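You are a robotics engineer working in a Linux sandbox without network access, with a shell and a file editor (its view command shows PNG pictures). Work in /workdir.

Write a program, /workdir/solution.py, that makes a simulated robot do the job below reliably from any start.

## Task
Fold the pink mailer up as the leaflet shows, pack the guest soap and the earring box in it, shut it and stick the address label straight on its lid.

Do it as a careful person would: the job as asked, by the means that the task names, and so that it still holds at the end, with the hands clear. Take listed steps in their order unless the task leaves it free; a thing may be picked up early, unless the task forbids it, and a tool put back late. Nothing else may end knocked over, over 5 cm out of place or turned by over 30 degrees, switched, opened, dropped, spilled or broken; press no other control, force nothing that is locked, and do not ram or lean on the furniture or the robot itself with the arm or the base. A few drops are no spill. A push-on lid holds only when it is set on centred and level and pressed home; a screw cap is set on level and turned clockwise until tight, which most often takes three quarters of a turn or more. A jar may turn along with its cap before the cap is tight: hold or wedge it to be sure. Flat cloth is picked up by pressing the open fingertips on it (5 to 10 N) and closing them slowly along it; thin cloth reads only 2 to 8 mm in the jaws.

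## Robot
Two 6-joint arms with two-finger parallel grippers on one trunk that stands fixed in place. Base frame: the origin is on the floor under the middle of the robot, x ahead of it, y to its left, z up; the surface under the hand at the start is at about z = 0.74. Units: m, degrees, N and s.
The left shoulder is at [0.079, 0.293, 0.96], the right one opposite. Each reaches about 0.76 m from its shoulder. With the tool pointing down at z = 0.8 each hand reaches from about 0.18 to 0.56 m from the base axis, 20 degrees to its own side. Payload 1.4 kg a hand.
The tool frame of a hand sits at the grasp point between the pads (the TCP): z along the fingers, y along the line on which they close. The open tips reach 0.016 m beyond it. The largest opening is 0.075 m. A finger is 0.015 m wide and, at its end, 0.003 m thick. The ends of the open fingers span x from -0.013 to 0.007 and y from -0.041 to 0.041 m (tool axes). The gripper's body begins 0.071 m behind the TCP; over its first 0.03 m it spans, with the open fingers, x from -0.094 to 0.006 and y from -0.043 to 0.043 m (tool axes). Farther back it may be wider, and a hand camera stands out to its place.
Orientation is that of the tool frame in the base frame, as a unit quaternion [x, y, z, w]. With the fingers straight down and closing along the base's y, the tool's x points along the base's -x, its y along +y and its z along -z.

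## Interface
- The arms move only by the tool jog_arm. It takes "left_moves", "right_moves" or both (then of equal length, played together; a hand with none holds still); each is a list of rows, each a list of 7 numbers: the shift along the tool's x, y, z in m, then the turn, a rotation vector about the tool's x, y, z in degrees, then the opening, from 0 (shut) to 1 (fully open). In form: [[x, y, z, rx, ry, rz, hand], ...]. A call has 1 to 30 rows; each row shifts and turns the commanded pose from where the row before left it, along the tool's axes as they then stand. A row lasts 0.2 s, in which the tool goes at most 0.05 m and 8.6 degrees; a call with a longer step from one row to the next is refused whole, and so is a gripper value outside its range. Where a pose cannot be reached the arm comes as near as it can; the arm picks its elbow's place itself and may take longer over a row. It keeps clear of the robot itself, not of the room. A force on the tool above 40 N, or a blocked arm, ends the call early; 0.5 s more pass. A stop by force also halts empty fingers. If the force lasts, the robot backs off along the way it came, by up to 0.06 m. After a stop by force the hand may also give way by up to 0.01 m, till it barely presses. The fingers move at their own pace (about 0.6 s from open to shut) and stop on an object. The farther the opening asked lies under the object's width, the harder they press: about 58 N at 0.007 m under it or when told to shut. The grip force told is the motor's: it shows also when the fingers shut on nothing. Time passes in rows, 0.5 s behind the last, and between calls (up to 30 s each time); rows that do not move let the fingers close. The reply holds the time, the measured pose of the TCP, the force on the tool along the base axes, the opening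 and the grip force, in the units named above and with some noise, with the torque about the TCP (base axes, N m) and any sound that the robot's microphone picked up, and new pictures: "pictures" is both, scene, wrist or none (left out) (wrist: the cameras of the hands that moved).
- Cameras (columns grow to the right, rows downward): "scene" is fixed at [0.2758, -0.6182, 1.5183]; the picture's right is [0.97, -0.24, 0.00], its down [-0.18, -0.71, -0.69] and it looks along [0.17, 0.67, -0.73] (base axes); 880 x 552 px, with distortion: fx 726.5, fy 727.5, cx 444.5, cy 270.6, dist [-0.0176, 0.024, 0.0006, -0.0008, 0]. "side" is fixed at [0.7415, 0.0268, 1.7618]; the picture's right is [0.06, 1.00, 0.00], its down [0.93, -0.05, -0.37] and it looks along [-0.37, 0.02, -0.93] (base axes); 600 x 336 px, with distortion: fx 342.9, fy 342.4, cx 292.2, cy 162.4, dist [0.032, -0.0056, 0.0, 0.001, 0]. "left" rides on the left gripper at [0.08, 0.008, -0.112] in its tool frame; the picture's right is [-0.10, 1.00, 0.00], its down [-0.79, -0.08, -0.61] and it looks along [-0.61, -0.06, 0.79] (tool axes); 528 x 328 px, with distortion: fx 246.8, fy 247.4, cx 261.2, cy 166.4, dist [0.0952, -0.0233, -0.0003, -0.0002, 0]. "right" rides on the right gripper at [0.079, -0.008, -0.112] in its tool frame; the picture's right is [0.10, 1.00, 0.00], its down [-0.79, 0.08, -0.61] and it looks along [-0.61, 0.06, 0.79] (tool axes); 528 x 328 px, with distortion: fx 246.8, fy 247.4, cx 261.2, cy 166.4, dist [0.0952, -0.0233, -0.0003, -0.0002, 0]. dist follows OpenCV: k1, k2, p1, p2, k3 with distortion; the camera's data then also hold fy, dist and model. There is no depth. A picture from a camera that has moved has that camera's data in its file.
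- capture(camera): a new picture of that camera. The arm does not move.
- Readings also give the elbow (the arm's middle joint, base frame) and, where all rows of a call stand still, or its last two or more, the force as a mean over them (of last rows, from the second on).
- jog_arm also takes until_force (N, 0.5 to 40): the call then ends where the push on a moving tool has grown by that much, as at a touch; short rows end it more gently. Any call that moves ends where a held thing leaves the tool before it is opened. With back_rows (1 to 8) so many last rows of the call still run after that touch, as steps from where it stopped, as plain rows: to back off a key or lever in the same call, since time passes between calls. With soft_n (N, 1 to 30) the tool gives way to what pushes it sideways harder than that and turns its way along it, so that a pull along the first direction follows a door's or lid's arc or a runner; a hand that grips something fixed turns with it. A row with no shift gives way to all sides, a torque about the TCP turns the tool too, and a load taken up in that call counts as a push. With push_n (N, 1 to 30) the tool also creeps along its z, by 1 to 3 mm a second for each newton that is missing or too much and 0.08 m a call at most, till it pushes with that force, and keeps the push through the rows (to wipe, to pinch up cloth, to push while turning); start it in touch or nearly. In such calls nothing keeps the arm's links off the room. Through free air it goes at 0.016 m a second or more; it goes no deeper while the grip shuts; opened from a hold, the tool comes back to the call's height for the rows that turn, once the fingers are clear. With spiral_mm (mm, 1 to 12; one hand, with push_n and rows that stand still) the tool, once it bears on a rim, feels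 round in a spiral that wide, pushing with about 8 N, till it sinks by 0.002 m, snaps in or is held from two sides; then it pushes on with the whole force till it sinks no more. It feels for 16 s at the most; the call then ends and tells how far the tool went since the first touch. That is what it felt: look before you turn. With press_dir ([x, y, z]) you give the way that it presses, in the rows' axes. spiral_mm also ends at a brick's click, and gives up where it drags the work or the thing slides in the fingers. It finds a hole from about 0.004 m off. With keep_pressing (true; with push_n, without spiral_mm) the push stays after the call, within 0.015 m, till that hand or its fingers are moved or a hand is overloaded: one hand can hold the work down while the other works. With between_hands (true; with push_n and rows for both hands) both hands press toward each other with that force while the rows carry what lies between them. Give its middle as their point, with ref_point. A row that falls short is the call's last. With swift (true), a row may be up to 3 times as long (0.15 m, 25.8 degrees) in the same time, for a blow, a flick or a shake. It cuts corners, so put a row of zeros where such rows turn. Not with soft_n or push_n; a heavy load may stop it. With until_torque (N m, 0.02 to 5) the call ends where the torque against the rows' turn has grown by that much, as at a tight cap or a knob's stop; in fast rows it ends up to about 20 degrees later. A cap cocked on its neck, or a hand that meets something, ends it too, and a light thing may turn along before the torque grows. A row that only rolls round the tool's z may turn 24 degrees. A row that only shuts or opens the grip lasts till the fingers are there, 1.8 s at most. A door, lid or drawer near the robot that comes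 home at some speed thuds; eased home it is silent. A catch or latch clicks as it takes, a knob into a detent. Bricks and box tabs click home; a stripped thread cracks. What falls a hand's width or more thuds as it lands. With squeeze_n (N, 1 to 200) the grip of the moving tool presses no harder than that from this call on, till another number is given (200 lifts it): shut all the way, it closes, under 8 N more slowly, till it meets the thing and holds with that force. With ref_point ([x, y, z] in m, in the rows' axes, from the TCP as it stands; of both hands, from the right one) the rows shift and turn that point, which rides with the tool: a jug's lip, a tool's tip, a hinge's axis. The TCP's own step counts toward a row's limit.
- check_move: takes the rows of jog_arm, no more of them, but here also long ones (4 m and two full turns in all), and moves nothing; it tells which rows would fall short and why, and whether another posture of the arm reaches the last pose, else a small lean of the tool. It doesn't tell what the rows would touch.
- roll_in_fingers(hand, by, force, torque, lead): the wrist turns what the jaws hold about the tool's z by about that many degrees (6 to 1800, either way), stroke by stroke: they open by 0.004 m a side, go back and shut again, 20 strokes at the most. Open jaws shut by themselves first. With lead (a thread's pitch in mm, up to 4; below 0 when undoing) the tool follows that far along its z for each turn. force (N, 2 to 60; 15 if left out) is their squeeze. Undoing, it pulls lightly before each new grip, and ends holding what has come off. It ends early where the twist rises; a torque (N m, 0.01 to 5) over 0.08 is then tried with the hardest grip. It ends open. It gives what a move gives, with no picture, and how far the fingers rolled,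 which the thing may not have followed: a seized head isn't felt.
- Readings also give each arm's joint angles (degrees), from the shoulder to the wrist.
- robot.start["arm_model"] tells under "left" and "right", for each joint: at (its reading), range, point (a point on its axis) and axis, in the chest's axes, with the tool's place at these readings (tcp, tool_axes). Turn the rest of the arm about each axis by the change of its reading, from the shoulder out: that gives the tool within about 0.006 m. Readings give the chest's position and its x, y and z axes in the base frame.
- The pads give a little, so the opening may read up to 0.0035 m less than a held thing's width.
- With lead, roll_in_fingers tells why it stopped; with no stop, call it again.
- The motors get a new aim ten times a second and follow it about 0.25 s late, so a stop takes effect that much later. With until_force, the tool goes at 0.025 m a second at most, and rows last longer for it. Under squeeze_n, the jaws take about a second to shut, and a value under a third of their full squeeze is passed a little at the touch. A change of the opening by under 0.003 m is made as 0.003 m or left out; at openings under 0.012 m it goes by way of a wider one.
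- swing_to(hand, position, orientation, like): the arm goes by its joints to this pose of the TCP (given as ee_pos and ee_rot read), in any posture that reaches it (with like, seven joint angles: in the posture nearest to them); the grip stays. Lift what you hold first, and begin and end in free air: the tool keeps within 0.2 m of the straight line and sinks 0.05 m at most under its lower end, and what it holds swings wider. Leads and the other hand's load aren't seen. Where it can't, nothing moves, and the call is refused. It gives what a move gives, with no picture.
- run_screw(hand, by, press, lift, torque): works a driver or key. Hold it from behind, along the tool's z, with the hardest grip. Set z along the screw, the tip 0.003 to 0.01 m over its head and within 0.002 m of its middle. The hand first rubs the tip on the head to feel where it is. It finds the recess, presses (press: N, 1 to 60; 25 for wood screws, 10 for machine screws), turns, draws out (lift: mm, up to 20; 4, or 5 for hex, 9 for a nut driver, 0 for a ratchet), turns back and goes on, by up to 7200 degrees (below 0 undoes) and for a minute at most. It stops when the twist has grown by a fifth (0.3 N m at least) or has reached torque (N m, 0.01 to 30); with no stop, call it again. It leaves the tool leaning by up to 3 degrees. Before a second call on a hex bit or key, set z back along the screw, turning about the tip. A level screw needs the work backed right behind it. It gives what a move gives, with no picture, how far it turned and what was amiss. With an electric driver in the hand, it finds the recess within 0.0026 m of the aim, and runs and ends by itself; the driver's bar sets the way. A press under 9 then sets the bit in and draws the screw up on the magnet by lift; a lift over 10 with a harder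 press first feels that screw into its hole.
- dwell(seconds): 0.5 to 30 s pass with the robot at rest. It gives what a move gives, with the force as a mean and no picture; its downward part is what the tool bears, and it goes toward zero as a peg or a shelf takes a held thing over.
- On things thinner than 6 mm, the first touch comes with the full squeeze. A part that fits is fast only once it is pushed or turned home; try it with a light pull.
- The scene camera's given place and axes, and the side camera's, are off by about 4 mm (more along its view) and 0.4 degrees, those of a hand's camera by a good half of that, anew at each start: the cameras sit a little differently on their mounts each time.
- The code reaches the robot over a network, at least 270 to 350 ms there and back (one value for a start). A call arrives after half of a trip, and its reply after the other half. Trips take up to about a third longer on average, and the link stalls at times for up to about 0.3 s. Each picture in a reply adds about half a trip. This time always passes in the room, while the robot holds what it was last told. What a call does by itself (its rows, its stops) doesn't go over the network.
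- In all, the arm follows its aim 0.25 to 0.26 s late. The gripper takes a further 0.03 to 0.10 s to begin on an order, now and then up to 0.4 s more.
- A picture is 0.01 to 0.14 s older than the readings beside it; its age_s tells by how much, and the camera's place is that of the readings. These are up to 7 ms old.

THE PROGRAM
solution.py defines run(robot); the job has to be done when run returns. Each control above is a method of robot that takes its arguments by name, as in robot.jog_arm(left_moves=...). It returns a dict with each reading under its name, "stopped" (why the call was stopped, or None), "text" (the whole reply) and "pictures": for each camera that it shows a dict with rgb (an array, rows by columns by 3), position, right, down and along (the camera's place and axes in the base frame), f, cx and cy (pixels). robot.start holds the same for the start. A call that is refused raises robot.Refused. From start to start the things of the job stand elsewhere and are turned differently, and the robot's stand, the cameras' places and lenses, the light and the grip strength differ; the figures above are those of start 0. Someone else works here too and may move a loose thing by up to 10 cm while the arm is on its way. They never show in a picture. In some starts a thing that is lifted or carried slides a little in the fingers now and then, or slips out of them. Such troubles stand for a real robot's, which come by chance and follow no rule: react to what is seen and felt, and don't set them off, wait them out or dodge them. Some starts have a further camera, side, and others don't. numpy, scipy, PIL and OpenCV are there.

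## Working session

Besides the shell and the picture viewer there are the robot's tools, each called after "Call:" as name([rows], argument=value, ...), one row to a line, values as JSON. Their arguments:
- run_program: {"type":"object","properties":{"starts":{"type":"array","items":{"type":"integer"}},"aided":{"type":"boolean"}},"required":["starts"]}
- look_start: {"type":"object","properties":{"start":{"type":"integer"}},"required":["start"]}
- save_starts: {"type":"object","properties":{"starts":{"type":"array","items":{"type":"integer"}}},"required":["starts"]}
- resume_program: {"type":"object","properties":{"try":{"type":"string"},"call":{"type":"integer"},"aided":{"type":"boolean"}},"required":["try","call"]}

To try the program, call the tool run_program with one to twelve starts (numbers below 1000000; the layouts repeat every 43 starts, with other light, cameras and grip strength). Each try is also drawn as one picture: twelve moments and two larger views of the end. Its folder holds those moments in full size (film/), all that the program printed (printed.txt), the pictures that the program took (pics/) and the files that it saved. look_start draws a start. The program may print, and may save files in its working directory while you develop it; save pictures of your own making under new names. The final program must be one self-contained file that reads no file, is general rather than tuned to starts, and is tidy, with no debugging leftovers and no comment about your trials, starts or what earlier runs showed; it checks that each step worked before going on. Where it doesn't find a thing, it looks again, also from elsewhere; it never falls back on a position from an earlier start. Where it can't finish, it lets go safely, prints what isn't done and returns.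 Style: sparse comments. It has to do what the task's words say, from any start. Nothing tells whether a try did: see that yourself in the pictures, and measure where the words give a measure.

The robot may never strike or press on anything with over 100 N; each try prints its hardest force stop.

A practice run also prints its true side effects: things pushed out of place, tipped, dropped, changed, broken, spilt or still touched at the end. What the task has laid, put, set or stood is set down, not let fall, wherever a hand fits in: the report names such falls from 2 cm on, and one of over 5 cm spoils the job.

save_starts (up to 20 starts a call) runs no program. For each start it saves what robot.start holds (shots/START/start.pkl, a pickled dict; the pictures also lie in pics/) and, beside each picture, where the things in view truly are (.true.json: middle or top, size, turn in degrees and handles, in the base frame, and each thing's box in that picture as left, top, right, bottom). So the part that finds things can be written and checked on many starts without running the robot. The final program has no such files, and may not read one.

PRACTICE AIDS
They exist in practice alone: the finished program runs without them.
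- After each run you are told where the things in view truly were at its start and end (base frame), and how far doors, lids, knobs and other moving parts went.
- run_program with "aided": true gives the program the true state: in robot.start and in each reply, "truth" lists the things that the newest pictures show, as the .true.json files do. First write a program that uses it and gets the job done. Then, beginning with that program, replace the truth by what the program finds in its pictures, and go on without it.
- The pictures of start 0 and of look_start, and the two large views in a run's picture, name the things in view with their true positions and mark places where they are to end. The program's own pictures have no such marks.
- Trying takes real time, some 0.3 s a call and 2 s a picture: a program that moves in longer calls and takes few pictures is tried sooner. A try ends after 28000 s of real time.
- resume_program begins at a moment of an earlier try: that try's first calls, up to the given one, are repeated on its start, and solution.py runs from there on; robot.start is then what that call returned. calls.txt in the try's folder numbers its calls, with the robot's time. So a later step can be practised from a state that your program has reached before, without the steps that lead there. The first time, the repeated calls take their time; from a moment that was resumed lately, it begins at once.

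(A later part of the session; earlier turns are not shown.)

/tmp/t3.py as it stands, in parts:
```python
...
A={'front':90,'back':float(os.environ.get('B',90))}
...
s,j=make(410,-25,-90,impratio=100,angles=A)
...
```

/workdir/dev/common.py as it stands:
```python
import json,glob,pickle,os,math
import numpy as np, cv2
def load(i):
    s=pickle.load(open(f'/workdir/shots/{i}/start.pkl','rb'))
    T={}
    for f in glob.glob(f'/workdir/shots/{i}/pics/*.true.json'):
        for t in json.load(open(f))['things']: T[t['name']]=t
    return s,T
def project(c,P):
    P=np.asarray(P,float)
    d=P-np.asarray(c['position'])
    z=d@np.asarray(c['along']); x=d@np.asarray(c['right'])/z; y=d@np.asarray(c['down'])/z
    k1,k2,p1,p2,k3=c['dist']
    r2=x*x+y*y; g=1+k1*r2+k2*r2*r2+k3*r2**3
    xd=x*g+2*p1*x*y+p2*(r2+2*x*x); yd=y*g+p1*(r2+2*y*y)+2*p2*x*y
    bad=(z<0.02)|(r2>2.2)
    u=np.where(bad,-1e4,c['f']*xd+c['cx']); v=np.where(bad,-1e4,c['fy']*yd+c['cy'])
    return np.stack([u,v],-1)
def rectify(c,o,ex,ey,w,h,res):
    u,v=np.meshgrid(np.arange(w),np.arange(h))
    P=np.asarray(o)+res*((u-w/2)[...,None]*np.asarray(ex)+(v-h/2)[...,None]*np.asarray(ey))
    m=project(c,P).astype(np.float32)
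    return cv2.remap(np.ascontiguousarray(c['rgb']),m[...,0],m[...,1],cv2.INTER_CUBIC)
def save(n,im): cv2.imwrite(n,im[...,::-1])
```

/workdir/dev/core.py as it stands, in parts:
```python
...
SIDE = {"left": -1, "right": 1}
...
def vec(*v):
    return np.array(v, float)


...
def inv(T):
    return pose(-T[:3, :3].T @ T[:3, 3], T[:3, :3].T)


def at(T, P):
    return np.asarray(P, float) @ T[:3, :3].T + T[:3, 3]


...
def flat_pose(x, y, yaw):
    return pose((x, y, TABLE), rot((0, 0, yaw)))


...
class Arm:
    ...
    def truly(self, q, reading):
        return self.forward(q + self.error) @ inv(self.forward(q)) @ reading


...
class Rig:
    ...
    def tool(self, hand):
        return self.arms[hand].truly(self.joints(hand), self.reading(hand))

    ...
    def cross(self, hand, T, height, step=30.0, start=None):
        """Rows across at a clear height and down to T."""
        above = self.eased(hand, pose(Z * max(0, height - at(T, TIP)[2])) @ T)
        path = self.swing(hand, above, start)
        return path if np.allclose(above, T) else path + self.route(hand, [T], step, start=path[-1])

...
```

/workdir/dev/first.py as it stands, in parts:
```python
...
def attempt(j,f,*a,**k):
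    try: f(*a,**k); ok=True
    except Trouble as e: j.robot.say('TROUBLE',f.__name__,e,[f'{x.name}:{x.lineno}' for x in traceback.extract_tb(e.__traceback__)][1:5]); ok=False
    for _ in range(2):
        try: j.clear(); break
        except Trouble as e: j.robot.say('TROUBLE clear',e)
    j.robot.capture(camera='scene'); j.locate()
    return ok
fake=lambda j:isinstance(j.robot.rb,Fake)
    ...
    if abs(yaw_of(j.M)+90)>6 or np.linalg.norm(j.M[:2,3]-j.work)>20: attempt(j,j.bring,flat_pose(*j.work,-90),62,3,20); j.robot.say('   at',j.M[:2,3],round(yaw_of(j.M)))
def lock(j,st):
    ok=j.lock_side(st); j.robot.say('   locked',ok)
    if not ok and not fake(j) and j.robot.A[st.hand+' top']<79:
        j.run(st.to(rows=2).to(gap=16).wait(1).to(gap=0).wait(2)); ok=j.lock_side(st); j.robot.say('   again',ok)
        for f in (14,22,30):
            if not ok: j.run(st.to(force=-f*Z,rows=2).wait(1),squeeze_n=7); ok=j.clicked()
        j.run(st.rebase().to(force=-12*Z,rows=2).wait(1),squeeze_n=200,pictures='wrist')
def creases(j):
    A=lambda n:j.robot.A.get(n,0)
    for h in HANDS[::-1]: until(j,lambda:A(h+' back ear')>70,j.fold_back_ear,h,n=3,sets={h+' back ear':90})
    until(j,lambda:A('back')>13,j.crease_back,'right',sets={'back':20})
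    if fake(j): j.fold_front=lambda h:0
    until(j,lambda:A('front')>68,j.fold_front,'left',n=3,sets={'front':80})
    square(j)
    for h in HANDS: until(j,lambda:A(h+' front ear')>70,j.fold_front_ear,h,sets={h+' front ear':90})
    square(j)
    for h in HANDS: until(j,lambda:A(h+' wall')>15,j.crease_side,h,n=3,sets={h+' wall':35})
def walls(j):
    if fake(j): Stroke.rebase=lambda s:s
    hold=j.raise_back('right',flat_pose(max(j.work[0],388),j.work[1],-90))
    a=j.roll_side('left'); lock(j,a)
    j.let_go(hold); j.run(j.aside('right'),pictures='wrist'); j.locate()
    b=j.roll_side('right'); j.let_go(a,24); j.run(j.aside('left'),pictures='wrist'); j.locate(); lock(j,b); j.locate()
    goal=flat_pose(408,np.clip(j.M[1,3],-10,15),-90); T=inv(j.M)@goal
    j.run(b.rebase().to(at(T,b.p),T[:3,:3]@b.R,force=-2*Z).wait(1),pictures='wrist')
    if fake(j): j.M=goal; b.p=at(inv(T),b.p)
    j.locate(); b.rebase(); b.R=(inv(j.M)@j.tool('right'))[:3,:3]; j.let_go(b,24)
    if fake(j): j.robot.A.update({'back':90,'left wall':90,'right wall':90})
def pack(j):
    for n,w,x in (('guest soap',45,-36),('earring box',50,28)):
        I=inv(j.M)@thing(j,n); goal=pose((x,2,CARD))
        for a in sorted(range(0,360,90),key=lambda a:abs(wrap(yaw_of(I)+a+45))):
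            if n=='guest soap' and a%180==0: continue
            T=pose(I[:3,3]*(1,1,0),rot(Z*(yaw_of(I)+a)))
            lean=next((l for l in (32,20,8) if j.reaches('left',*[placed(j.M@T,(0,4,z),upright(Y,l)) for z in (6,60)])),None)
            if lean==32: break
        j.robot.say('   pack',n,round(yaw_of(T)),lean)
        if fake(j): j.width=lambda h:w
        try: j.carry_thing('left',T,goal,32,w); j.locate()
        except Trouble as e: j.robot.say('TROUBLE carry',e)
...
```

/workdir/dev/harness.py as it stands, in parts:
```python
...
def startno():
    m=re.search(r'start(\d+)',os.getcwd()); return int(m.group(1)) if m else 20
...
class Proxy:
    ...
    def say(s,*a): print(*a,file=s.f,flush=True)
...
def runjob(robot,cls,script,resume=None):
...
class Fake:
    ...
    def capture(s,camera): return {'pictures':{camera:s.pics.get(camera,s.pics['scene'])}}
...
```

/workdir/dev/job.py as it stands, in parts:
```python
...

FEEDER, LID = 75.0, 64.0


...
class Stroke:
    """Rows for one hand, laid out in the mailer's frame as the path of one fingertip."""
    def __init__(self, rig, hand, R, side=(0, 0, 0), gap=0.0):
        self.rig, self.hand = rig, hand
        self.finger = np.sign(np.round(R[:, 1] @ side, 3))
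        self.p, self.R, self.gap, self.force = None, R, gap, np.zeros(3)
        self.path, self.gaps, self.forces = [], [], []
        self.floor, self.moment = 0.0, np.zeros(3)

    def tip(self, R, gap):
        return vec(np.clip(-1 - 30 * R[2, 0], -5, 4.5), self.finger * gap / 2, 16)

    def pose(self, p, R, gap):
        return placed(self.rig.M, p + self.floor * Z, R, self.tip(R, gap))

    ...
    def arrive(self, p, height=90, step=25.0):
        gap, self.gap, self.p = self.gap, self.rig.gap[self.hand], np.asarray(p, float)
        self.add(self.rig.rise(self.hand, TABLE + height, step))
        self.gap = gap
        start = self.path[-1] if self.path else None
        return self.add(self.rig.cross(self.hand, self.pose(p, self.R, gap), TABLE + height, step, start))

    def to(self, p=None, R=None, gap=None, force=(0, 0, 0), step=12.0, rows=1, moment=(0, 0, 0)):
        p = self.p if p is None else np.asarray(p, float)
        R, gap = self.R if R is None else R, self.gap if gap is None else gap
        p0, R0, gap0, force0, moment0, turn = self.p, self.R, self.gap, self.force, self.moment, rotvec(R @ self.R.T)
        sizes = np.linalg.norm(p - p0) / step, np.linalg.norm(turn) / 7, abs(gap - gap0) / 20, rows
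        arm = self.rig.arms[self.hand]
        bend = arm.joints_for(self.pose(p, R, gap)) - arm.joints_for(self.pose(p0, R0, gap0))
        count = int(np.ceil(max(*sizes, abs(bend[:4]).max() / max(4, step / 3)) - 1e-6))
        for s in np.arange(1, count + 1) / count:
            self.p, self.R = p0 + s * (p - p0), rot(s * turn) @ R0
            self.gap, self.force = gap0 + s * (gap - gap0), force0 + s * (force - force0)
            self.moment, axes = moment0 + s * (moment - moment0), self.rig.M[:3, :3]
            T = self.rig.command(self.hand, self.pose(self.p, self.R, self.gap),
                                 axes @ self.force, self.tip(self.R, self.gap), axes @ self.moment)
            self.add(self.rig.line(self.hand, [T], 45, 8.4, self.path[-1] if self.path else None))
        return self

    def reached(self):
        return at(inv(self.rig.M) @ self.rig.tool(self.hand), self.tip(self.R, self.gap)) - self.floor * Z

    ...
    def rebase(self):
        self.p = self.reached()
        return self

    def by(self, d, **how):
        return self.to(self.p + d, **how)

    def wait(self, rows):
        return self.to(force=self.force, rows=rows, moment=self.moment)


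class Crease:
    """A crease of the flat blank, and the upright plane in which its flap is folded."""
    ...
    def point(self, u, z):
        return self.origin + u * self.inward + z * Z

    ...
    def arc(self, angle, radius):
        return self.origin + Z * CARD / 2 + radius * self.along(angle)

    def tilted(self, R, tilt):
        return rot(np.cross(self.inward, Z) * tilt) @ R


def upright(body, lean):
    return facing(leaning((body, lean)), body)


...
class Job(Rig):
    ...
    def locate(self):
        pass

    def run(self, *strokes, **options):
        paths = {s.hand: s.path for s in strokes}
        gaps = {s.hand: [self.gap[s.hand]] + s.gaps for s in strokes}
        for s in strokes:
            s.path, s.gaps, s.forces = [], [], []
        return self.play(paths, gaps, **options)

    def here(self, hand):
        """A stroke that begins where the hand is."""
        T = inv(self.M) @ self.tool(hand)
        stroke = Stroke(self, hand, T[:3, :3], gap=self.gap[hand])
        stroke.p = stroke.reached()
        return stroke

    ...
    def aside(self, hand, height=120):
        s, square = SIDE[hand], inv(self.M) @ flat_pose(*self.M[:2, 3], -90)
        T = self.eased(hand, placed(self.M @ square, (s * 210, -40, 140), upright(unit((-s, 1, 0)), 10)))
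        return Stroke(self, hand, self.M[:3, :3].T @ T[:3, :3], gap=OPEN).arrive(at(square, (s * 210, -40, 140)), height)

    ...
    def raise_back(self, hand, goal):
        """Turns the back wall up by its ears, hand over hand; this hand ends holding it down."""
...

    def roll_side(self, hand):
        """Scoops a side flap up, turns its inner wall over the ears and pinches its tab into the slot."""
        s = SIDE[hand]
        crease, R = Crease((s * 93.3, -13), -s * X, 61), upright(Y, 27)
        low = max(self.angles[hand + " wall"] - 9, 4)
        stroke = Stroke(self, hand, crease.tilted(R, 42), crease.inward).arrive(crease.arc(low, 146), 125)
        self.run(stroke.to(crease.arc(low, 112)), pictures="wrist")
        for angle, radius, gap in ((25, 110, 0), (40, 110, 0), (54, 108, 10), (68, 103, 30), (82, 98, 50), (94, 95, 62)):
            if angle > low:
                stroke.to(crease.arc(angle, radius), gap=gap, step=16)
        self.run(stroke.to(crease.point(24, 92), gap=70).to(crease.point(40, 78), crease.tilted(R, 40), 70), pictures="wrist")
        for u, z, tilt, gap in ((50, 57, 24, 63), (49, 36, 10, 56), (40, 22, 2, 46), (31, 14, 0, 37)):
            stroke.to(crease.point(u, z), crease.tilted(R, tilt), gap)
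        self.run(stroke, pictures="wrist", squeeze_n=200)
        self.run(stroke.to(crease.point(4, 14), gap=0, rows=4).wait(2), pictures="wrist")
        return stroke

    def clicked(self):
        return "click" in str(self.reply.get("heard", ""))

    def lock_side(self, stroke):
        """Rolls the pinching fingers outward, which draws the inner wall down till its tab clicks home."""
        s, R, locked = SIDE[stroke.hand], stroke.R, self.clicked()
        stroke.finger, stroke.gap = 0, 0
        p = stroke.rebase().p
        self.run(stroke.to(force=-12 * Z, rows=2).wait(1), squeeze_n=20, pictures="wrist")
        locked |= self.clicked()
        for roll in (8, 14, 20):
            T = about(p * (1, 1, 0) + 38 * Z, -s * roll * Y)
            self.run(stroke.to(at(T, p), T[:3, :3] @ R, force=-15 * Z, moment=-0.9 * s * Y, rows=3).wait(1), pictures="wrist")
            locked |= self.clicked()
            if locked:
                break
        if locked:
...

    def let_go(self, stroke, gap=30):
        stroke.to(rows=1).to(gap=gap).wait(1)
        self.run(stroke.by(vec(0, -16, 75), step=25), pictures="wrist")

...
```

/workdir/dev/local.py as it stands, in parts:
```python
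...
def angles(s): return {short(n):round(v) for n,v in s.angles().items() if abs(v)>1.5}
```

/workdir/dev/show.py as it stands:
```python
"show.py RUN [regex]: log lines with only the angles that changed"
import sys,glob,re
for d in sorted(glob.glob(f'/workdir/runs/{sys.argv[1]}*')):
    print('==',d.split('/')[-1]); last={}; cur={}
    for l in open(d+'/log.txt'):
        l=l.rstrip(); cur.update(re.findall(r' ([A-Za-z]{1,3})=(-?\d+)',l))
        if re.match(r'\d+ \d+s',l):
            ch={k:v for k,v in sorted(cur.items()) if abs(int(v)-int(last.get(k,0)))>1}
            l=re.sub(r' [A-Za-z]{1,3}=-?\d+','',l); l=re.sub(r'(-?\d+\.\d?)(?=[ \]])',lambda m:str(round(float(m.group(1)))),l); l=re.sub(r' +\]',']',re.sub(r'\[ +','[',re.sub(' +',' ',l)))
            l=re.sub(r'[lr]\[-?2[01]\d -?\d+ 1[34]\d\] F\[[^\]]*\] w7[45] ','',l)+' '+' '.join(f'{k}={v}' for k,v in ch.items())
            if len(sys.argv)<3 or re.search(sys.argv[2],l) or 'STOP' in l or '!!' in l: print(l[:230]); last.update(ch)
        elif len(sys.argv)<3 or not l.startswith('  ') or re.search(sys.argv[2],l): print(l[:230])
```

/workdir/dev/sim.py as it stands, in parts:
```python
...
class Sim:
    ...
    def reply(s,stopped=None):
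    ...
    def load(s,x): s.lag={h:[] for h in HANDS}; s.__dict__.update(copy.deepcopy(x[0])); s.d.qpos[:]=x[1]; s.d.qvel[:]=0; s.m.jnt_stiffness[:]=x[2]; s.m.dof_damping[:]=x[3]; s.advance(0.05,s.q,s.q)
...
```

```bash
cd /workdir && cp dev/job.py dev/job_ctx12.py && python - <<'E'
import re
s=open('dev/job.py').read()
a=s.index("    def roll_side(self, hand):"); b=s.index("    def let_go(self, stroke")
new='''    def roll_side(self, hand):
        """Scoops a side flap up and turns its inner wall over the ears, down into the box."""
        s = SIDE[hand]
        crease, R = Crease((s * 93.3, 18), -s * X, 61), upright(Y, 46)
        low = max(self.angles[hand + " wall"] - 9, 4)
        stroke = Stroke(self, hand, crease.tilted(R, 42), crease.inward).arrive(crease.arc(low, 146), 125)
        self.run(stroke.to(crease.arc(low, 112)), pictures="wrist")
        for angle, radius, gap in ((25, 110, 0), (40, 110, 0), (54, 108, 10), (68, 103, 30), (82, 98, 50), (94, 95, 62)):
            if angle > low:
                stroke.to(crease.arc(angle, radius), gap=gap, step=16)
        self.run(stroke.to(crease.point(24, 92), gap=70).to(crease.point(40, 78), crease.tilted(R, 40), 70), pictures="wrist")
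        for u, z, tilt, gap in ((50, 57, 24, 63), (49, 36, 10, 56), (40, 24, 2, 46), (31, 19, 0, 37)):
            stroke.to(crease.point(u, z), crease.tilted(R, tilt), gap)
        self.run(stroke, pictures="wrist", squeeze_n=200)
        self.run(stroke.to(crease.point(14, 18), gap=19, rows=3).wait(1), pictures="wrist")
        return stroke

    def clicked(self):
        return "click" in str(self.reply.get("heard", ""))

    def lock_side(self, stroke):
        """Presses the rolled edge down with the palm while the fingers squeeze the tab into its slot."""
        stroke.p, stroke.finger = stroke.p + SIDE[stroke.hand] * X * stroke.gap / 2, 0
        stroke.bears = PALM
        self.run(stroke.by(-9 * Z, force=-10 * Z, rows=3).wait(1), pictures="wrist")
        for force, squeeze in ((16, 30), (26, 6), (26, 200), (30, 6), (30, 200), (30, 6)):
            stroke.p[2] = stroke.reached()[2]
            self.run(stroke.to(gap=0, force=-force * Z, rows=2).wait(3), squeeze_n=squeeze, pictures="wrist")
            if self.clicked():
                return True
        return False

'''
s=s[:a]+new+s[b:]
s=s.replace("FEEDER, LID = 75.0, 64.0","FEEDER, LID = 75.0, 64.0\nPALM = vec(6, 0, -71)")
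s=s.replace("self.floor, self.moment = 0.0, np.zeros(3)","self.floor, self.moment, self.bears = 0.0, np.zeros(3), None")
s=s.replace("axes @ self.force, self.tip(self.R, self.gap), axes @ self.moment)","axes @ self.force, self.tip(self.R, self.gap) if self.bears is None else self.bears, axes @ self.moment)")
open('dev/job.py','w').write(s)
s=open('dev/first.py').read()
a=s.index("def lock(j,st):"); b=s.index("def creases(j)")
s=s[:a]+'''def lock(j,st):
    ok=j.lock_side(st); j.robot.say('   locked',ok)
    j.run(st.to(force=-14*Z,rows=2).wait(1),squeeze_n=200,pictures='wrist'); j.robot.capture(camera='scene'); j.locate()
    return ok
'''+s[b:]
a=s.index("def walls(j):"); b=s.index("def pack(j)")
s=s[:a]+'''def walls(j,hold=None):
    if fake(j): Stroke.rebase=lambda s:s
    hold=hold or j.raise_back('right',flat_pose(max(j.work[0],388),j.work[1],-90))
    a=j.roll_side('left'); lock(j,a)
    j.let_go(hold); j.run(j.aside('right'),pictures='wrist'); j.locate()
    b=j.roll_side('right'); lock(j,b); j.let_go(a,24); j.run(j.aside('left'),pictures='wrist'); j.locate()
    goal=flat_pose(408,np.clip(j.M[1,3],-10,15),-90); T=inv(j.M)@goal
    b.rebase(); b.R=(inv(j.M)@j.tool('right'))[:3,:3]
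    j.run(b.to(force=-2*Z).to(at(T,b.p),T[:3,:3]@b.R,force=-2*Z).wait(1),pictures='wrist')
    if fake(j): j.M=goal; b.p=at(inv(T),b.p)
    j.locate(); b.rebase(); b.R=(inv(j.M)@j.tool('right'))[:3,:3]; j.let_go(b,24)
    if fake(j): j.robot.A.update({'back':90,'left wall':90,'right wall':90})
'''+s[b:]
open('dev/first.py','w').write(s)
E
cat /tmp/t3.py; cat dev/lo.sh; cat dev/local.py; cat dev/dry.py
```

```text
import sys; sys.path.insert(0,'/workdir/dev')
from local import *
A={'front':90,'back':float(os.environ.get('B',90))}
for h in HANDS: A.update({f'{h} {n}':90 for n in('front ear','back ear','wall','top','inner')})
s,j=make(410,-25,-90,impratio=100,angles=A)
s.m.jnt_stiffness[s.hj[s.names.index('back')]]*=5
j.clear()
for n,w,x in (('guest soap',45,-36),('earring box',50,28)):
    I=inv(j.M)@s.body(n); goal=pose((x,2,CARD))
    for a in range(0,360,90):
        if n=='guest soap' and a%180==0: continue
        T=pose(I[:3,3]*(1,1,0),rot(Z*(yaw_of(I)+a)))
        if j.reaches('left',*[placed(j.M@T,(0,4,z),upright(Y,30)) for z in (6,120)]): break
    print(a,yaw_of(T)); j.carry_thing('left',T,goal,32,w)
j.clear(); n0=j.robot.n
j.fold_lid_flaps(); j.clear(); n1=j.robot.n
j.shut_lid('left'); j.clear()
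s.sheet(j.M,range(n1+1,j.robot.n),(0,0,90),(1,-0.15,0.2),span=330)
python3 $1 > /tmp/o.txt 2>&1; cp /tmp/o.txt /workdir/runs/zz/log.txt; python3 /workdir/dev/show.py zz "${2:-.}" | sed -E 's/([lr])\.f[01]>/\1>/g; s/([lr]>[A-Za-z]+) (([lr]>[A-Za-z]+ )*)\1 /\1 \2/g; s/([lr]>[A-Za-z]+) (([lr]>[A-Za-z]+ )*)\1 /\1 \2/g; s/!! hits://'
"run job scripts in the stand-in; perception is replaced by the truth plus noise"
import sys; sys.path.insert(0,'/workdir/dev')
from harness import *
from sim import Sim
from job import *
os.makedirs('/tmp/dry',exist_ok=True); os.chdir('/tmp/dry')
Sim.clearance=staticmethod(clearance)
class Local(Job):
    lifted=Aided.lifted
    noise=0
    def locate(j,*a,**k):
        s=j.robot.rb; M=s.mailer(); n=s.rng.normal(size=3)*j.noise*[1,1,.4]; j.M=flat_pose(M[0,3]+n[0],M[1,3]+n[1],yaw_of(M)+n[2]); j.angles=s.angles()
def make(x=390,y=0,yaw=-90,quiet=False,noise=0,**kw):
    kw.setdefault('things',{'guest soap':flat_pose(420,330,20),'earring box':flat_pose(330,350,50)})
    s=Sim(20,M=flat_pose(x,y,yaw),**kw); p=Proxy(s); j=Local(p); p.job=j; j.noise=noise; j.locate(); p.snap=lambda:None
    if not quiet: p.f=sys.stdout; s.film=[]
    return s,j
def angles(s): return {short(n):round(v) for n,v in s.angles().items() if abs(v)>1.5}
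import sys,os; sys.path.insert(0,'/workdir/dev'); sys.path.insert(0,'/workdir')
import solution, harness
for n in sys.argv[1:]:
    os.makedirs(f'/tmp/d_start{n}',exist_ok=True); os.chdir(f'/tmp/d_start{n}')
    f=harness.Fake(int(n),getattr(solution,'RES',None)); solution.run(f); print(n,'calls',f.n,'sim time',round(f.r['clock']))
```

```bash
cd /workdir && cat > solution.py <<'E'
import sys; sys.path.insert(0,'/workdir/dev')
from first import *
RESS={4:('044_start4',78),13:('044_start13',86),25:('044_start25',85),21:('044_start21',97)}
class J(Aided,Job): pass
def script(j):
    j.robot.A.update([e for e in pickle.load(open(f'/workdir/runs/{RESS[startno()][0]}/log.pkl','rb')) if e['n']==RESS[startno()][1]][0]['A']); j.locate(); shut=False
    attempt(j,walls,j,j.here('right')); A=j.angles
    if min(A['left wall'],A['right wall'])>80:
        attempt(j,pack,j)
        if attempt(j,j.fold_lid_flaps) or fake(j):
            if fake(j): j.angles.update(tuck=85)
            attempt(j,j.shut_lid,'left'); shut=j.angles['lid']>70 or fake(j)
    if shut: attempt(j,label,j,shut)
def run(robot): runjob(robot,J,script,RESS[startno()])
E
sed -i "s/getattr(solution,'RES',None)/getattr(solution,'RESS',{}).get(int(n))/" dev/dry.py
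export OMP_NUM_THREADS=1; python dev/dry.py 4 25 2>&1 | tail -30; grep -n "TROUBLE\|Error" /tmp/d_start4/log.txt /tmp/d_start25/log.txt; cat /tmp/t2.py
```

```text
call 171 clearance (24, 'finger', 'body', 7)
call 172 clearance (31, 'finger', 'body', 0)
call 174 clearance (25, 'tip', 'body', 0)
call 175 clearance (31, 'finger', 'tip', 1)
4 calls 181 sim time 293
call 179 clearance (30, 'j4', 'body', 27)
call 180 clearance (8, 'j4', 'body', 3)
25 calls 182 sim time 285
import sys; sys.path.insert(0,'/workdir/dev')
from local import *
s,j=make(410,-25,-90,impratio=100)
j.clear()
for h in HANDS[::-1]: j.fold_back_ear(h)
j.clear()
j.crease_back('right'); j.clear()
j.fold_front('left'); j.clear(); print(yaw_of(j.M)); j.bring(flat_pose(410,-25,-90),62,3,20); print(yaw_of(j.M))
for h in HANDS: j.fold_front_ear(h)
j.clear(); n0=j.robot.n
pickle.dump((s.save(),j.aim),open('/tmp/half.pkl','wb'))
for h in HANDS: j.crease_side(h); j.clear()
n1=j.robot.n
hold=j.raise_back('right',flat_pose(410,-25,-90)); j.locate()
st=j.roll_side('left'); print(j.lock_side(st))
j.let_go(hold); j.run(j.aside('right'))
j.locate(); st2=j.roll_side('right'); print(j.lock_side(st2))
j.let_go(st,20); j.let_go(st2,20); j.clear()
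pickle.dump((s.save(),j.aim),open('/tmp/box.pkl','wb'))
s.sheet(j.M,range(n0+1,n1+1),(0,0,40),(0.8,-0.5,0.4),span=450)
```

```bash
cd /workdir && export OMP_NUM_THREADS=1; time sh dev/lo.sh /tmp/t2.py 'roll_side|lock_side|let_go|True|False|Error' | cut -c1-220
```

```text
== zz
2 7s fold_back_ear:243 l[-44 80 6] F[0 0 20] w-2 M(-0,-0,-0)  l>back 
3 10s catch:212 r[107 76 3] F[0 0 10] w75 M(0,0,-0)  l>back r>table 
4 14s fold_back_ear:254 l[-44 80 6] F[-1 0 21] w-2 r[79 76 53] F[3 0 11] w35 M(-0,-0,-0)  l>back r>RBE r>table RBE=83
5 16s fold_back_ear:256 l[-44 80 6] F[0 0 20] w-2 r[34 76 14] F[0 0 10] w25 M(-0,0,-0)  l>back r>RBE RBE=173
6 18s let_up:236 l[-44 80 6] F[0 0 21] w-2 r[102 79 74] F[0 0 0] w25 M(-0,0,-0)  l>back r>RBE RBE=90
7 24s fold_back_ear:243 r[44 80 6] F[0 0 20] w-2 M(-8,-10,0)  l>back r>back 
8 27s catch:212 l[-108 77 4] F[0 0 11] w75 M(-0,0,0)  l>table r>back 
9 31s fold_back_ear:254 l[-80 77 53] F[-3 1 11] w35 r[52 90 6] F[1 1 21] w-2 M(0,0,0)  l>LBE l>table r>RBE r>back LBE=82
10 33s fold_back_ear:256 l[-35 76 14] F[-1 -1 9] w25 r[52 90 6] F[0 0 20] w-2 M(0,0,-0)  l>LBE r>RBE r>back LBE=173
11 35s let_up:236 l[-103 81 74] F[0 0 0] w25 r[52 90 6] F[0 0 21] w-2 M(0,0,-0)  l>LBE r>RBE r>back LBE=90
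12 39s clear:190 M(7,-10,-1)  r>RBE r>back 
13 43s take_back_ear:348 r[88 84 33] F[0 0 0] w2 M(-1,-0,1)  r>RBE 
14 50s crease_back:264 r[89 43 46] F[0 0 2] w2 M(0,-11,1,t1)  r>RBE B=48
15 51s crease_back:264 r[90 40 45] F[4 1 2] w2 M(3,-15,2,t1)  r>RBE B=50 RBE=92
16 57s crease_back:266 r[88 59 100] F[0 0 0] w36 M(-0,-1,-1,t22)  r>RBE B=22 RBE=90
18 64s fold_front:283 r[24 87 6] F[1 0 13] w-2 M(-1,-2,-2,t22)  r>back 
19 68s fold_front:288 l[-36 -41 27] F[0 -2 1] w75 M(0,1,0,t22)  l>front r>back 
20 72s fold_front:291 r[27 22 8] F[1 0 24] w-2 M(-1,-3,-0,t5)  l>front r>back r>base F=38
21 74s fold_front:297 l[-45 -28 46] F[-2 -6 -1] w30 r[26 30 6] F[-1 4 20] w-2 M(-4,9,-5)  l>front r>base F=87
22 76s fold_front:303 l[-38 -2 27] F[0 -9 17] w25 r[27 27 6] F[0 6 22] w-2 M(-2,4,-2)  l>front r>base F=151
23 79s let_up:236 l[-32 -68 89] F[0 0 0] w25 r[26 27 6] F[0 1 22] w-2 M(-2,4,-3)  l>front r>base F=78
24 82s clear:190 l[-194 -71 142] F[0 0 0] w75 M(7,6,-4,t22)  r>base 
-104.66922574816866
25 86s slide:520 l[-59 8 6] F[-2 -2 10] w-2 r[51 19 9] F[0 -4 9] w-2 M(-1,-3,-2)  l>base l.palm>LFE r>base r>RBE B=12 RBE=101
26 87s slide:527 l[-65 17 6] F[1 2 9] w-2 r[45 63 7] F[1 -2 3] w-2 M(-5,21,12)  l>base r>RBE RBE=91
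27 90s slide:535 l[-65 19 35] F[0 0 0] w-2 r[46 64 36] F[0 0 0] w-2 M(-6,25,13,t18)  l>base r>base r>RBE B=18
-93.45530252663427
29 97s fold_front_ear:327 r[46 18 6] F[0 0 20] w-2 M(-0,-4,-1)  r>base 
30 104s fold_front_ear:337 l[-69 -54 26] F[-6 0 2] w13 M(-1,1,-1)  l>LFE l>front r>base F=82 LFE=169
31 105s fold_front_ear:337 l[-67 -50 26] F[-5 0 0] w6 M(-0,1,-0)  l>LFE l>front r>base F=89 LFE=173
32 109s fold_front_ear:340 l[-111 -50 82] F[0 0 0] w57 M(-0,1,-0)  l>LFE l>front r>base F=78 LFE=90
33 113s fold_front_ear:327 l[-44 17 6] F[0 0 19] w-2 M(3,-6,-2)  l>base l>LFE l.palm>LFE r>base NEAR (15, 'body', 'body', 4) 
34 119s fold_front_ear:337 r[68 -50 27] F[7 0 4] w6 M(0,1,0)  l>base r>RFE r>front F=89 RFE=173
35 120s fold_front_ear:337 r[68 -50 27] F[6 0 3] w6 M(0,1,0)  l>base r>RFE r>front 
36 124s fold_front_ear:340 r[111 -50 82] F[0 0 0] w57 M(0,1,0)  l>base r>RFE r>front F=78 RFE=90
37 128s clear:190 l[-199 -56 140] F[0 0 0] w75 M(-5,-4,-1,t18)  l>base 
38 132s crease_side:313 l[-199 -60 140] F[0 0 0] w75 r[28 84 5] F[0 0 13] w-2 M(-1,-2,-1,t18)  r>back 
39 138s crease_side:322 l[-82 12 149] F[-1 0 -1] w75 M(0,1,0,t19)  l>LI r>back LI=15 LT=22 LW=63
40 140s crease_side:323 l[-173 14 154] F[0 0 0] w75 M(0,0,0,t18)  l>LI r>back LI=4 LT=9 LW=29
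41 144s clear:190 l[-198 -69 140] F[0 0 0] w75 M(1,0,0,t18)  r>back 
42 148s crease_side:313 l[-28 83 5] F[0 0 13] w-2 M(-0,0,-0,t18)  l>back 
43 155s crease_side:322 r[82 11 149] F[1 0 -1] w75 M(-0,1,-0,t19)  l>back r>RI RI=15 RT=23 RW=63
44 157s crease_side:323 r[172 14 152] F[0 0 0] w75 M(-0,0,-0,t18)  l>back r>RI RI=4 RT=9 RW=29
45 160s clear:190 l[-198 -68 140] F[0 0 0] w75 M(-1,-0,-0,t18)  l>back 
46 164s take_back_ear:348 l[-89 87 33] F[0 0 0] w2 M(1,1,-0,t18)  l>LBE 
47 171s raise_back:361 l[-89 51 44] F[-1 1 2] w1 M(0,-15,-1)  l>LBE B=37
48 172s raise_back:361 l[-89 49 46] F[0 0 2] w2 M(-0,-17,-1)  l>LBE 
49 176s take_back_ear:348 r[90 58 49] F[2 1 0] w2 M(-0,-1,0)  l>LBE r>RBE B=35
50 178s raise_back:364 l[-86 43 101] F[0 0 0] w36 M(-1,-11,0,t4)  l>LBE r>RBE B=27
51 183s raise_back:366 l[-199 -66 140] F[0 0 0] w75 r[90 27 41] F[0 1 13] w2 M(3,-18,3)  r>RBE B=69
52 188s raise_back:370 r[83 22 44] F[1 -4 26] w2 M(-6,-10,1,t3)  r.cam>table r>RBE r>RFE NEAR (28, 'right', 'BASE', 8) B=82 F=80 RFE=92
53 191s raise_back:374 r[101 84 40] F[-4 -1 10] w2 M(9,53,-1)  r.cam>table r>RBE r>RFE NEAR (29, 'right', 'BASE', 0) RBE=88 RFE=90
54 192s raise_back:376 r[90 34 40] F[0 3 16] w2 M(-0,-1,0)  r>RBE r>RFE RBE=90 RFE=92
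55 197s roll_side:386 l[-200 21 44] F[0 0 0] w-2 M(0,-0,-0)  r>RBE r>RFE 
56 201s roll_side:390 l[-84 22 60] F[-1 0 1] w70 M(0,-0,0)  l>LI r>RBE r>RFE LI=23 LT=56 LW=86
57 204s roll_side:393 l[-78 27 28] F[-1 0 3] w37 M(0,-0,-0)  l>LW l>LI r>RBE r>RFE LI=73 LT=74 LW=88
58 206s roll_side:394 l[-86 26 26] F[1 1 2] w19 M(0,-0,-0)  l>LW l>LI r>RBE r>RFE LI=97 LT=71
59 207s lock_side:404 l[-89 18 10] F[1 1 2] w19 M(0,-1,-0)  l>LW l>LI l.palm>LT r>RBE r>RFE LI=104
60 210s lock_side:407 l[-90 18 7] F[-2 -2 13] w9 M(0,-1,-0) !! heard: click  l>LW l>LI l>base l.palm>LT r>RBE r>RFE LI=91 LT=90 LW=90
True
61 212s let_go:414 r[89 18 114] F[0 0 0] w30 M(0,-0,0)  l>LW l>LI l>base l.palm>LT r>RBE r>RFE RFE=90
62 216s M(0,-0,0)  l>LW l>LI l>base l.palm>LT 
63 220s roll_side:386 r[200 21 43] F[0 0 0] w-2 M(0,0,0)  l>LW l>LI l>base l.palm>LT F=82
64 224s roll_side:390 r[84 22 59] F[1 0 1] w70 M(-0,0,0)  l>LW l>LI l>base l.palm>LT r>RI RI=23 RT=56 RW=86
65 228s roll_side:393 r[78 26 28] F[1 0 3] w37 M(-0,0,0)  l>LW l>LI l>base l.palm>LT r>RI r>RW RI=65 RT=82 RW=88
66 230s roll_side:394 r[87 26 25] F[-1 1 2] w19 M(-0,0,0)  l>LW l>LI l>base l.palm>LT r>RI r>RW RI=89 RT=80
67 231s lock_side:404 r[91 18 9] F[-1 1 1] w19 M(-0,0,0)  l>LW l>LI l>base l.palm>LT r>RI r>RW RI=97
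68 234s lock_side:407 r[90 17 7] F[1 -3 14] w9 M(-0,0,0) !! heard: click  l>LW l>LI l>base l.palm>LT r>RI r>base r>RW r.palm>RT RI=91 RT=90 RW=90
True
69 236s let_go:414 l[-87 6 84] F[0 0 0] w20 M(-0,1,-0)  l>LW l>LI l>base l.palm>LT r>RI r>base r>RW 
70 238s let_go:414 r[87 6 83] F[0 0 0] w20 M(-0,-0,0)  l>LT r>RI r>base r>RW 
real	0m52.531s
user	0m52.427s
sys	0m0.062s
```

```bash
cd /workdir && sed -i 's/Crease((s \* 93.3, 18), -s \* X, 61), upright(Y, 46)/Crease((s * 93.3, 18), -s * X, 61), upright(Y, 48)/' dev/job.py && export OMP_NUM_THREADS=1; python dev/dry.py 4 25 2>&1 | tail -8; grep -n "TROUBLE\|Error" /tmp/d_start4/log.txt /tmp/d_start25/log.txt
```

```text
call 171 clearance (24, 'finger', 'body', 7)
call 172 clearance (31, 'finger', 'body', 0)
call 174 clearance (25, 'tip', 'body', 0)
call 175 clearance (31, 'finger', 'tip', 1)
4 calls 181 sim time 294
call 179 clearance (30, 'j4', 'body', 27)
call 180 clearance (8, 'j4', 'body', 3)
25 calls 182 sim time 286
```

Call:
resume_program(try="044_start4", call=78, aided=true)

```text
start 4: the program ran to its end; ended at 291 s after 13 calls; force stops 1, the hardest at 51 N; side effects: none; picture: runs/045_start4/film.png
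truly, at the start (base frame, m): pink mailer middle [0.468, 0.057, 0.741], turned -105.0 degrees; guest soap middle [0.55, 0.389, 0.749], turned 145.0 degrees; pink mailer inside top [0.472, 0.056, 0.743], turned -105.0 degrees; earring box middle [0.404, 0.296, 0.749], turned -113.0 degrees; address label middle [0.543, -0.255, 0.815], turned -104.0 degrees; pink mailer left front ear middle [0.418, 0.186, 0.741], turned to -0.0 degrees (shut 90.0, open 0.0); pink mailer right front ear middle [0.362, -0.031, 0.741], turned to -0.0 degrees (shut 90.0, open 0.0); pink mailer front wall middle [0.389, 0.078, 0.741], turned to 0.0 degrees (shut 90.0, open 0.0); pink mailer left outer wall middle [0.499, 0.177, 0.741], turned to -0.0 degrees (shut 90.0, open 0.0); pink mailer left wall top middle [0.508, 0.21, 0.741], turned to -0.0 degrees (shut 90.0, open 0.0); pink mailer left inner wall middle [0.516, 0.242, 0.741], turned to -0.0 degrees (shut 90.0, open 0.0); pink mailer right inner wall middle [0.42, -0.127, 0.741], turned to -0.0 degrees (shut 90.0, open 0.0); pink mailer right wall top middle [0.429, -0.095, 0.741], turned to -0.0 degrees (shut 90.0, open 0.0); pink mailer right outer wall middle [0.437, -0.063, 0.741], turned to -0.0 degrees (shut 90.0, open 0.0); pink mailer left back ear middle [0.574, 0.146, 0.741], turned to 0.0 degrees (shut 90.0, open 0.0); pink mailer right back ear middle [0.518, -0.072, 0.741], turned to 0.0 degrees (shut 90.0, open 0.0)
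truly, at the end (base frame, m): pink mailer middle [0.507, 0.014, 0.777], turned -98.0 degrees; guest soap middle [0.55, 0.389, 0.749], turned 145.0 degrees; pink mailer inside top [0.511, 0.013, 0.776], turned -98.0 degrees; earring box middle [0.404, 0.296, 0.749], turned -113.0 degrees; address label middle [0.543, -0.255, 0.815], turned -104.0 degrees; pink mailer right inner wall middle [0.514, -0.169, 0.81], turned to 0.7 degrees (shut 90.0, open 0.0); pink mailer right wall top middle [0.507, -0.139, 0.799], turned to 0.5 degrees (shut 90.0, open 0.0); pink mailer right front ear middle [0.493, -0.073, 0.825], turned to 95.1 degrees (shut 90.0, open 0.0); pink mailer right outer wall middle [0.501, -0.107, 0.787], turned to 27.2 degrees (shut 90.0, open 0.0); pink mailer left front ear middle [0.517, 0.105, 0.825], turned to 84.4 degrees (shut 90.0, open 0.0); pink mailer left wall top middle [0.541, 0.165, 0.791], turned to 20.4 degrees (shut 90.0, open 0.0); pink mailer left outer wall middle [0.529, 0.134, 0.784], turned to 16.6 degrees (shut 90.0, open 0.0); pink mailer left inner wall middle [0.559, 0.15, 0.811], turned to 82.9 degrees (shut 90.0, open 0.0); pink mailer front wall middle [0.487, 0.016, 0.839], turned to 79.2 degrees (shut 90.0, open 0.0); pink mailer right back ear middle [0.56, -0.084, 0.765], turned to 90.6 degrees (shut 90.0, open 0.0); label feeder middle [0.591, -0.267, 0.777], turned -104.0 degrees
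truly, parts that move: pink mailer left front ear turns from 90 (shut) to 0 (open) degrees: -0 at the start, -44.3 to 172 on the way, 84.4 at the end; pink mailer right front ear turns from 90 (shut) to 0 (open) degrees: -0 at the start, -44.3 to 172 on the way, 95.1 at the end; pink mailer front wall turns from 90 (shut) to 0 (open) degrees: 0 at the start, 0 to 152.3 on the way, 79.2 at the end; pink mailer left outer wall turns from 90 (shut) to 0 (open) degrees: -0 at the start, -0 to 78.2 on the way, 16.6 at the end; pink mailer left wall top turns from 90 (shut) to 0 (open) degrees: -0 at the start, -0 to 41.6 on the way, 20.4 at the end; pink mailer left inner wall turns from 90 (shut) to 0 (open) degrees: -0 at the start, -0 to 151.9 on the way, 82.9 at the end; pink mailer right inner wall turns from 90 (shut) to 0 (open) degrees: -0 at the start, -0 to 6.7 on the way, 0.7 at the end; pink mailer right wall top turns from 90 (shut) to 0 (open) degrees: -0 at the start, -0 to 7.5 on the way, 0.5 at the end
```

```bash
cd /workdir; ls runs | tail -4
```

```text
044_start36
044_start4
045_start4
zz
```

```bash
cd /workdir && cut -c1-260 runs/045_start4/log.txt; python dev/pics.py 045_start4 79:l 80:l 81:l 82:l 83:l 84:l 2>&1 | tail -2; cat dev/pics.py
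```

```text
79 263s roll_side:386 l[-196.4   21.6   50.1] F[-2  0  2] w0.0 M(-1,-5,-1) B=92 LI=1 LT=1 LW=34 L=0 RBE=90 RFE=95 RI=1 RT=1 RW=34 RWg=0
80 267s roll_side:390 l[-112.1   45.5   68.4] F[-26  -8  12] w68.6 M(48,7,-5) B=93 LI=20 LT=14 LW=53 LWg=-1 RBE=95 RFE=95 RI=1 RT=1 RW=34 RWg=0
81 270s roll_side:393 l[-62.6  57.4  61.3] F[-2 -4 15] w37.8 M(22,12,-8) LBE=91 LFE=162 LI=90 LT=23 LW=78 LWg=-1 RBE=89 RFE=95 RT=1 RW=34 RWg=0
82 272s roll_side:394 l[-73.6  62.   66.1] F[ 0  1 13] w19.9 M(22,12,-8) LBE=91 LFE=141 LI=82 LT=33 LW=74 LWg=-1 RBE=89 RFE=95 RT=1 RW=33 RWg=0
83 274s lock_side:404 l[-76.8  62.4  57.2] F[-3 -6 24] w19.8 M(22,12,-9) LBE=91 LFE=138 LI=74 LT=41 LW=73 LWg=-1 RBE=89 RFE=95 RT=1 RW=33 RWg=0
84 277s lock_side:407 l[-97.6  26.4  59.5] F[-3  3  8] w0.0 M(19,11,-8) LBE=91 LFE=74 LI=82 LT=40 LW=36 LWg=-1 RBE=89 RFE=95 RT=1 RW=33 RWg=0
85 279s lock_side:407 l[-105.4   -0.6   35.6] F[-1  0  3] w0.0 M(19,11,-7) LBE=91 LFE=82 LI=111 LT=42 LW=12 RBE=89 RFE=95 RI=1 RT=1 RW=33 RWg=0
86 282s lock_side:407 l[-111.3  -13.4    8.9] F[-2 -9 21] w0.0 M(14,7,-6) LBE=91 LFE=84 LI=145 LT=36 LW=-0 RBE=89 RFE=95 RI=1 RT=1 RW=33 RWg=0
87 283s lock_side:407 l[-111.5    4.9   11.6] F[1 1 0] w0.0 M(11,14,-10) LBE=91 LFE=84 LI=152 LT=28 LW=0 RBE=86 RFE=95 RI=1 RT=1 RW=23 RWg=0 STOP row 2 (left hand): the force on the tool passed its limit at 51 
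TROUBLE walls stopped in row 2 (left hand): the force on the tool passed its limit at 51 N (the readings are from after the stop); the commanded pose is now the measured one ['walls:42', 'lock:26', 'lock_side:407', 'run:164']
88 287s clear:190 l[-208.   -48.7  137.2] F[ 0 -5  0] w75.0 r[206.6 -23.2 154.2] F[-1  0 -2] w74.6 M(8,77,-6,t44) F=79 LFE=84 LI=83 LT=20 LW=17 RBE=91 RFE=95 RI=1 RT=0 RW=27
89 289s settle:573 l[-206.6  -48.   140.4] F[0 4 1] w75.0 r[206.9 -23.6 154.8] F[ 0  0 -2] w74.6 M(8,77,-6,t44) F=79 LFE=84 LI=83 LT=20 LW=17 RBE=91 RFE=95 RI=1 RT=0 RW=27
90 290s settle:573 l[-206.5  -46.8  140.2] F[1 5 0] w75.0 r[207.  -23.6 154.5] F[0 0 0] w74.6 M(8,77,-6,t44) F=79 LFE=84 LI=83 LT=20 LW=17 RBE=91 RFE=95 RI=1 RT=0 RW=27
91 290s attempt:10 M(0,-5,-1,t44) F=79 LFE=84 LI=83 LT=20 LW=17 RBE=91 RFE=95 RI=1 RT=0 RW=27
wall 157
"pics.py RUN n:cam n:cam ... [s=scale] [w=cols]"
import sys,pickle,numpy as np,cv2
L={e['n']:e for e in pickle.load(open(f'/workdir/runs/{sys.argv[1]}/log.pkl','rb'))}; o=dict(a.split('=') for a in sys.argv[2:] if '=' in a); sc=float(o.get('s',1)); ims=[]
for a in sys.argv[2:]:
    if '=' in a: continue
    n,c=a.split(':'); c={'l':'left','r':'right','s':'scene','d':'side'}[c]; p=L[int(n)]['pictures'].get(c)
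    im=np.zeros((328,528,3),np.uint8) if p is None else np.ascontiguousarray(p['rgb']); im=cv2.resize(im,(int(528*sc),int(328*sc)),interpolation=cv2.INTER_CUBIC if sc>1 else cv2.INTER_AREA); cv2.putText(im,a,(4,14),0,.5,(255,255,0),1); ims.append(im)
W=int(o.get('w',3)); ims+=[ims[0]*0]*(-len(ims)%W); cv2.imwrite('/workdir/out/a.png',np.vstack([np.hstack(ims[i:i+W]) for i in range(0,len(ims),W)])[...,::-1])
```

View /workdir/out/a.png

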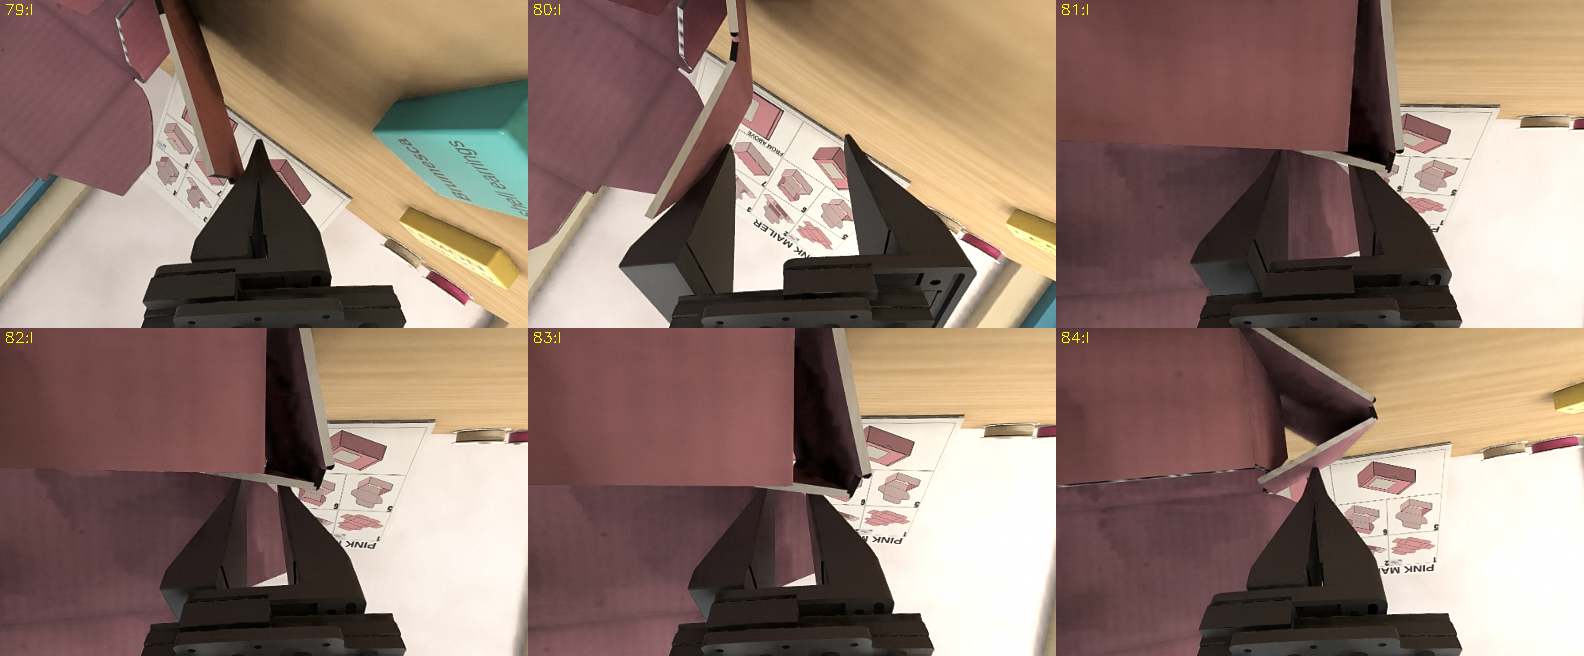

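```bash
cd /workdir && cat > /tmp/m.py <<'E'
import sys; sys.path.insert(0,'/workdir/dev')
from harness import *
run=sys.argv[1]; h=sys.argv[2]
L={e['n']:e for e in pickle.load(open(f'/workdir/runs/{run}/log.pkl','rb'))}; S=pickle.load(open(f'/workdir/runs/{run}/states.pkl','rb'))
for n in map(int,sys.argv[3:]):
    e=L[n]; st=pickle.loads(S[n]); arm=st['arms'][h]; M=e['M']
    rd=pose(1000*np.array(e[h+'_ee_pos']),Rotation.from_quat(e[h+'_ee_rot']).as_matrix()); T=arm.truly(np.array(e[h+'_joint angles'])[Arm.JOINTS],rd)
    F=np.array(e[h+'_contact_force']); m=np.array(e[h+'_moment']); r=np.cross(F,m)/(F@F)*1000; R=T[:3,:3]
    print(n,'F tool',R.T@F,'m tool',R.T@m*10,'r tool',R.T@r,'| z',(inv(M)@T)[:3,2]*100,'y',(inv(M)@T)[:3,1]*100,'q',e[h+'_joint angles'])
E
python /tmp/m.py 045_start4 left 79 80 81 82 83; ls runs/045_start4/film; python - <<'E'
import cv2,glob,numpy as np
f=sorted(glob.glob('/workdir/runs/045_start4/film/*')); print(f)
E
```

```text
79 F tool [-2.4 -0.1 -2. ] m tool [-0.   0.6  0.5] r tool [ 11.1  12.8 -13.8] | z [ 45.4  73.7 -50. ] y [-74.3   0.3 -67. ] q [-6.0, 31.3, 0.0, 142.9, -45.9, 55.0, 26.8]
80 F tool [-17.6  13.5 -20. ] m tool [13.2  6.3 -7.9] r tool [  2.2 -45.4 -32.6] | z [ 29.9  82.5 -47.9] y [-78.5  -7.2 -61.5] q [14.8, 29.1, 0.0, 142.6, -51.5, 82.2, 39.5]
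81 F tool [-11.    0.3 -11.1] m tool [ 2.4 -1.2 -2.8] r tool [ -5.7 -23.7   5.1] | z [  4.1  84.9 -52.7] y [-99.2  -2.9 -12.4] q [32.8, 31.5, 0.0, 128.6, -33.5, 112.0, 22.6]
82 F tool [-11.6  -1.9  -5.1] m tool [ 0.5 -1.5 -1.8] r tool [ -2.5 -14.2  10.9] | z [  1.7  86.7 -49.9] y [-99.3  -4.2 -10.7] q [31.9, 31.2, 0.0, 129.9, -36.4, 113.1, 21.0]
83 F tool [-18.4   1.2 -17.6] m tool [ 1.6 -2.1 -2. ] r tool [-5.9 -9.9  5.6] | z [  0.8  87.  -49.3] y [-99.4  -4.6  -9.6] q [31.8, 33.1, 0.0, 130.4, -39.0, 113.7, 20.4]
00_0s.png
01_20s.png
02_37s.png
03_58s.png
04_81s.png
05_105s.png
06_122s.png
07_147s.png
08_183s.png
09_223s.png
10_270s.png
11_291s.png
['/workdir/runs/045_start4/film/00_0s.png', '/workdir/runs/045_start4/film/01_20s.png', '/workdir/runs/045_start4/film/02_37s.png', '/workdir/runs/045_start4/film/03_58s.png', '/workdir/runs/045_start4/film/04_81s.png', '/workdir/runs/045_start4/film/05_105s.png', '/workdir/runs/045_start4/film/06_122s.png', '/workdir/runs/045_start4/film/07_147s.png', '/workdir/runs/045_start4/film/08_183s.png', '/workdir/runs/045_start4/film/09_223s.png', '/workdir/runs/045_start4/film/10_270s.png', '/workdir/runs/045_start4/film/11_291s.png']
```

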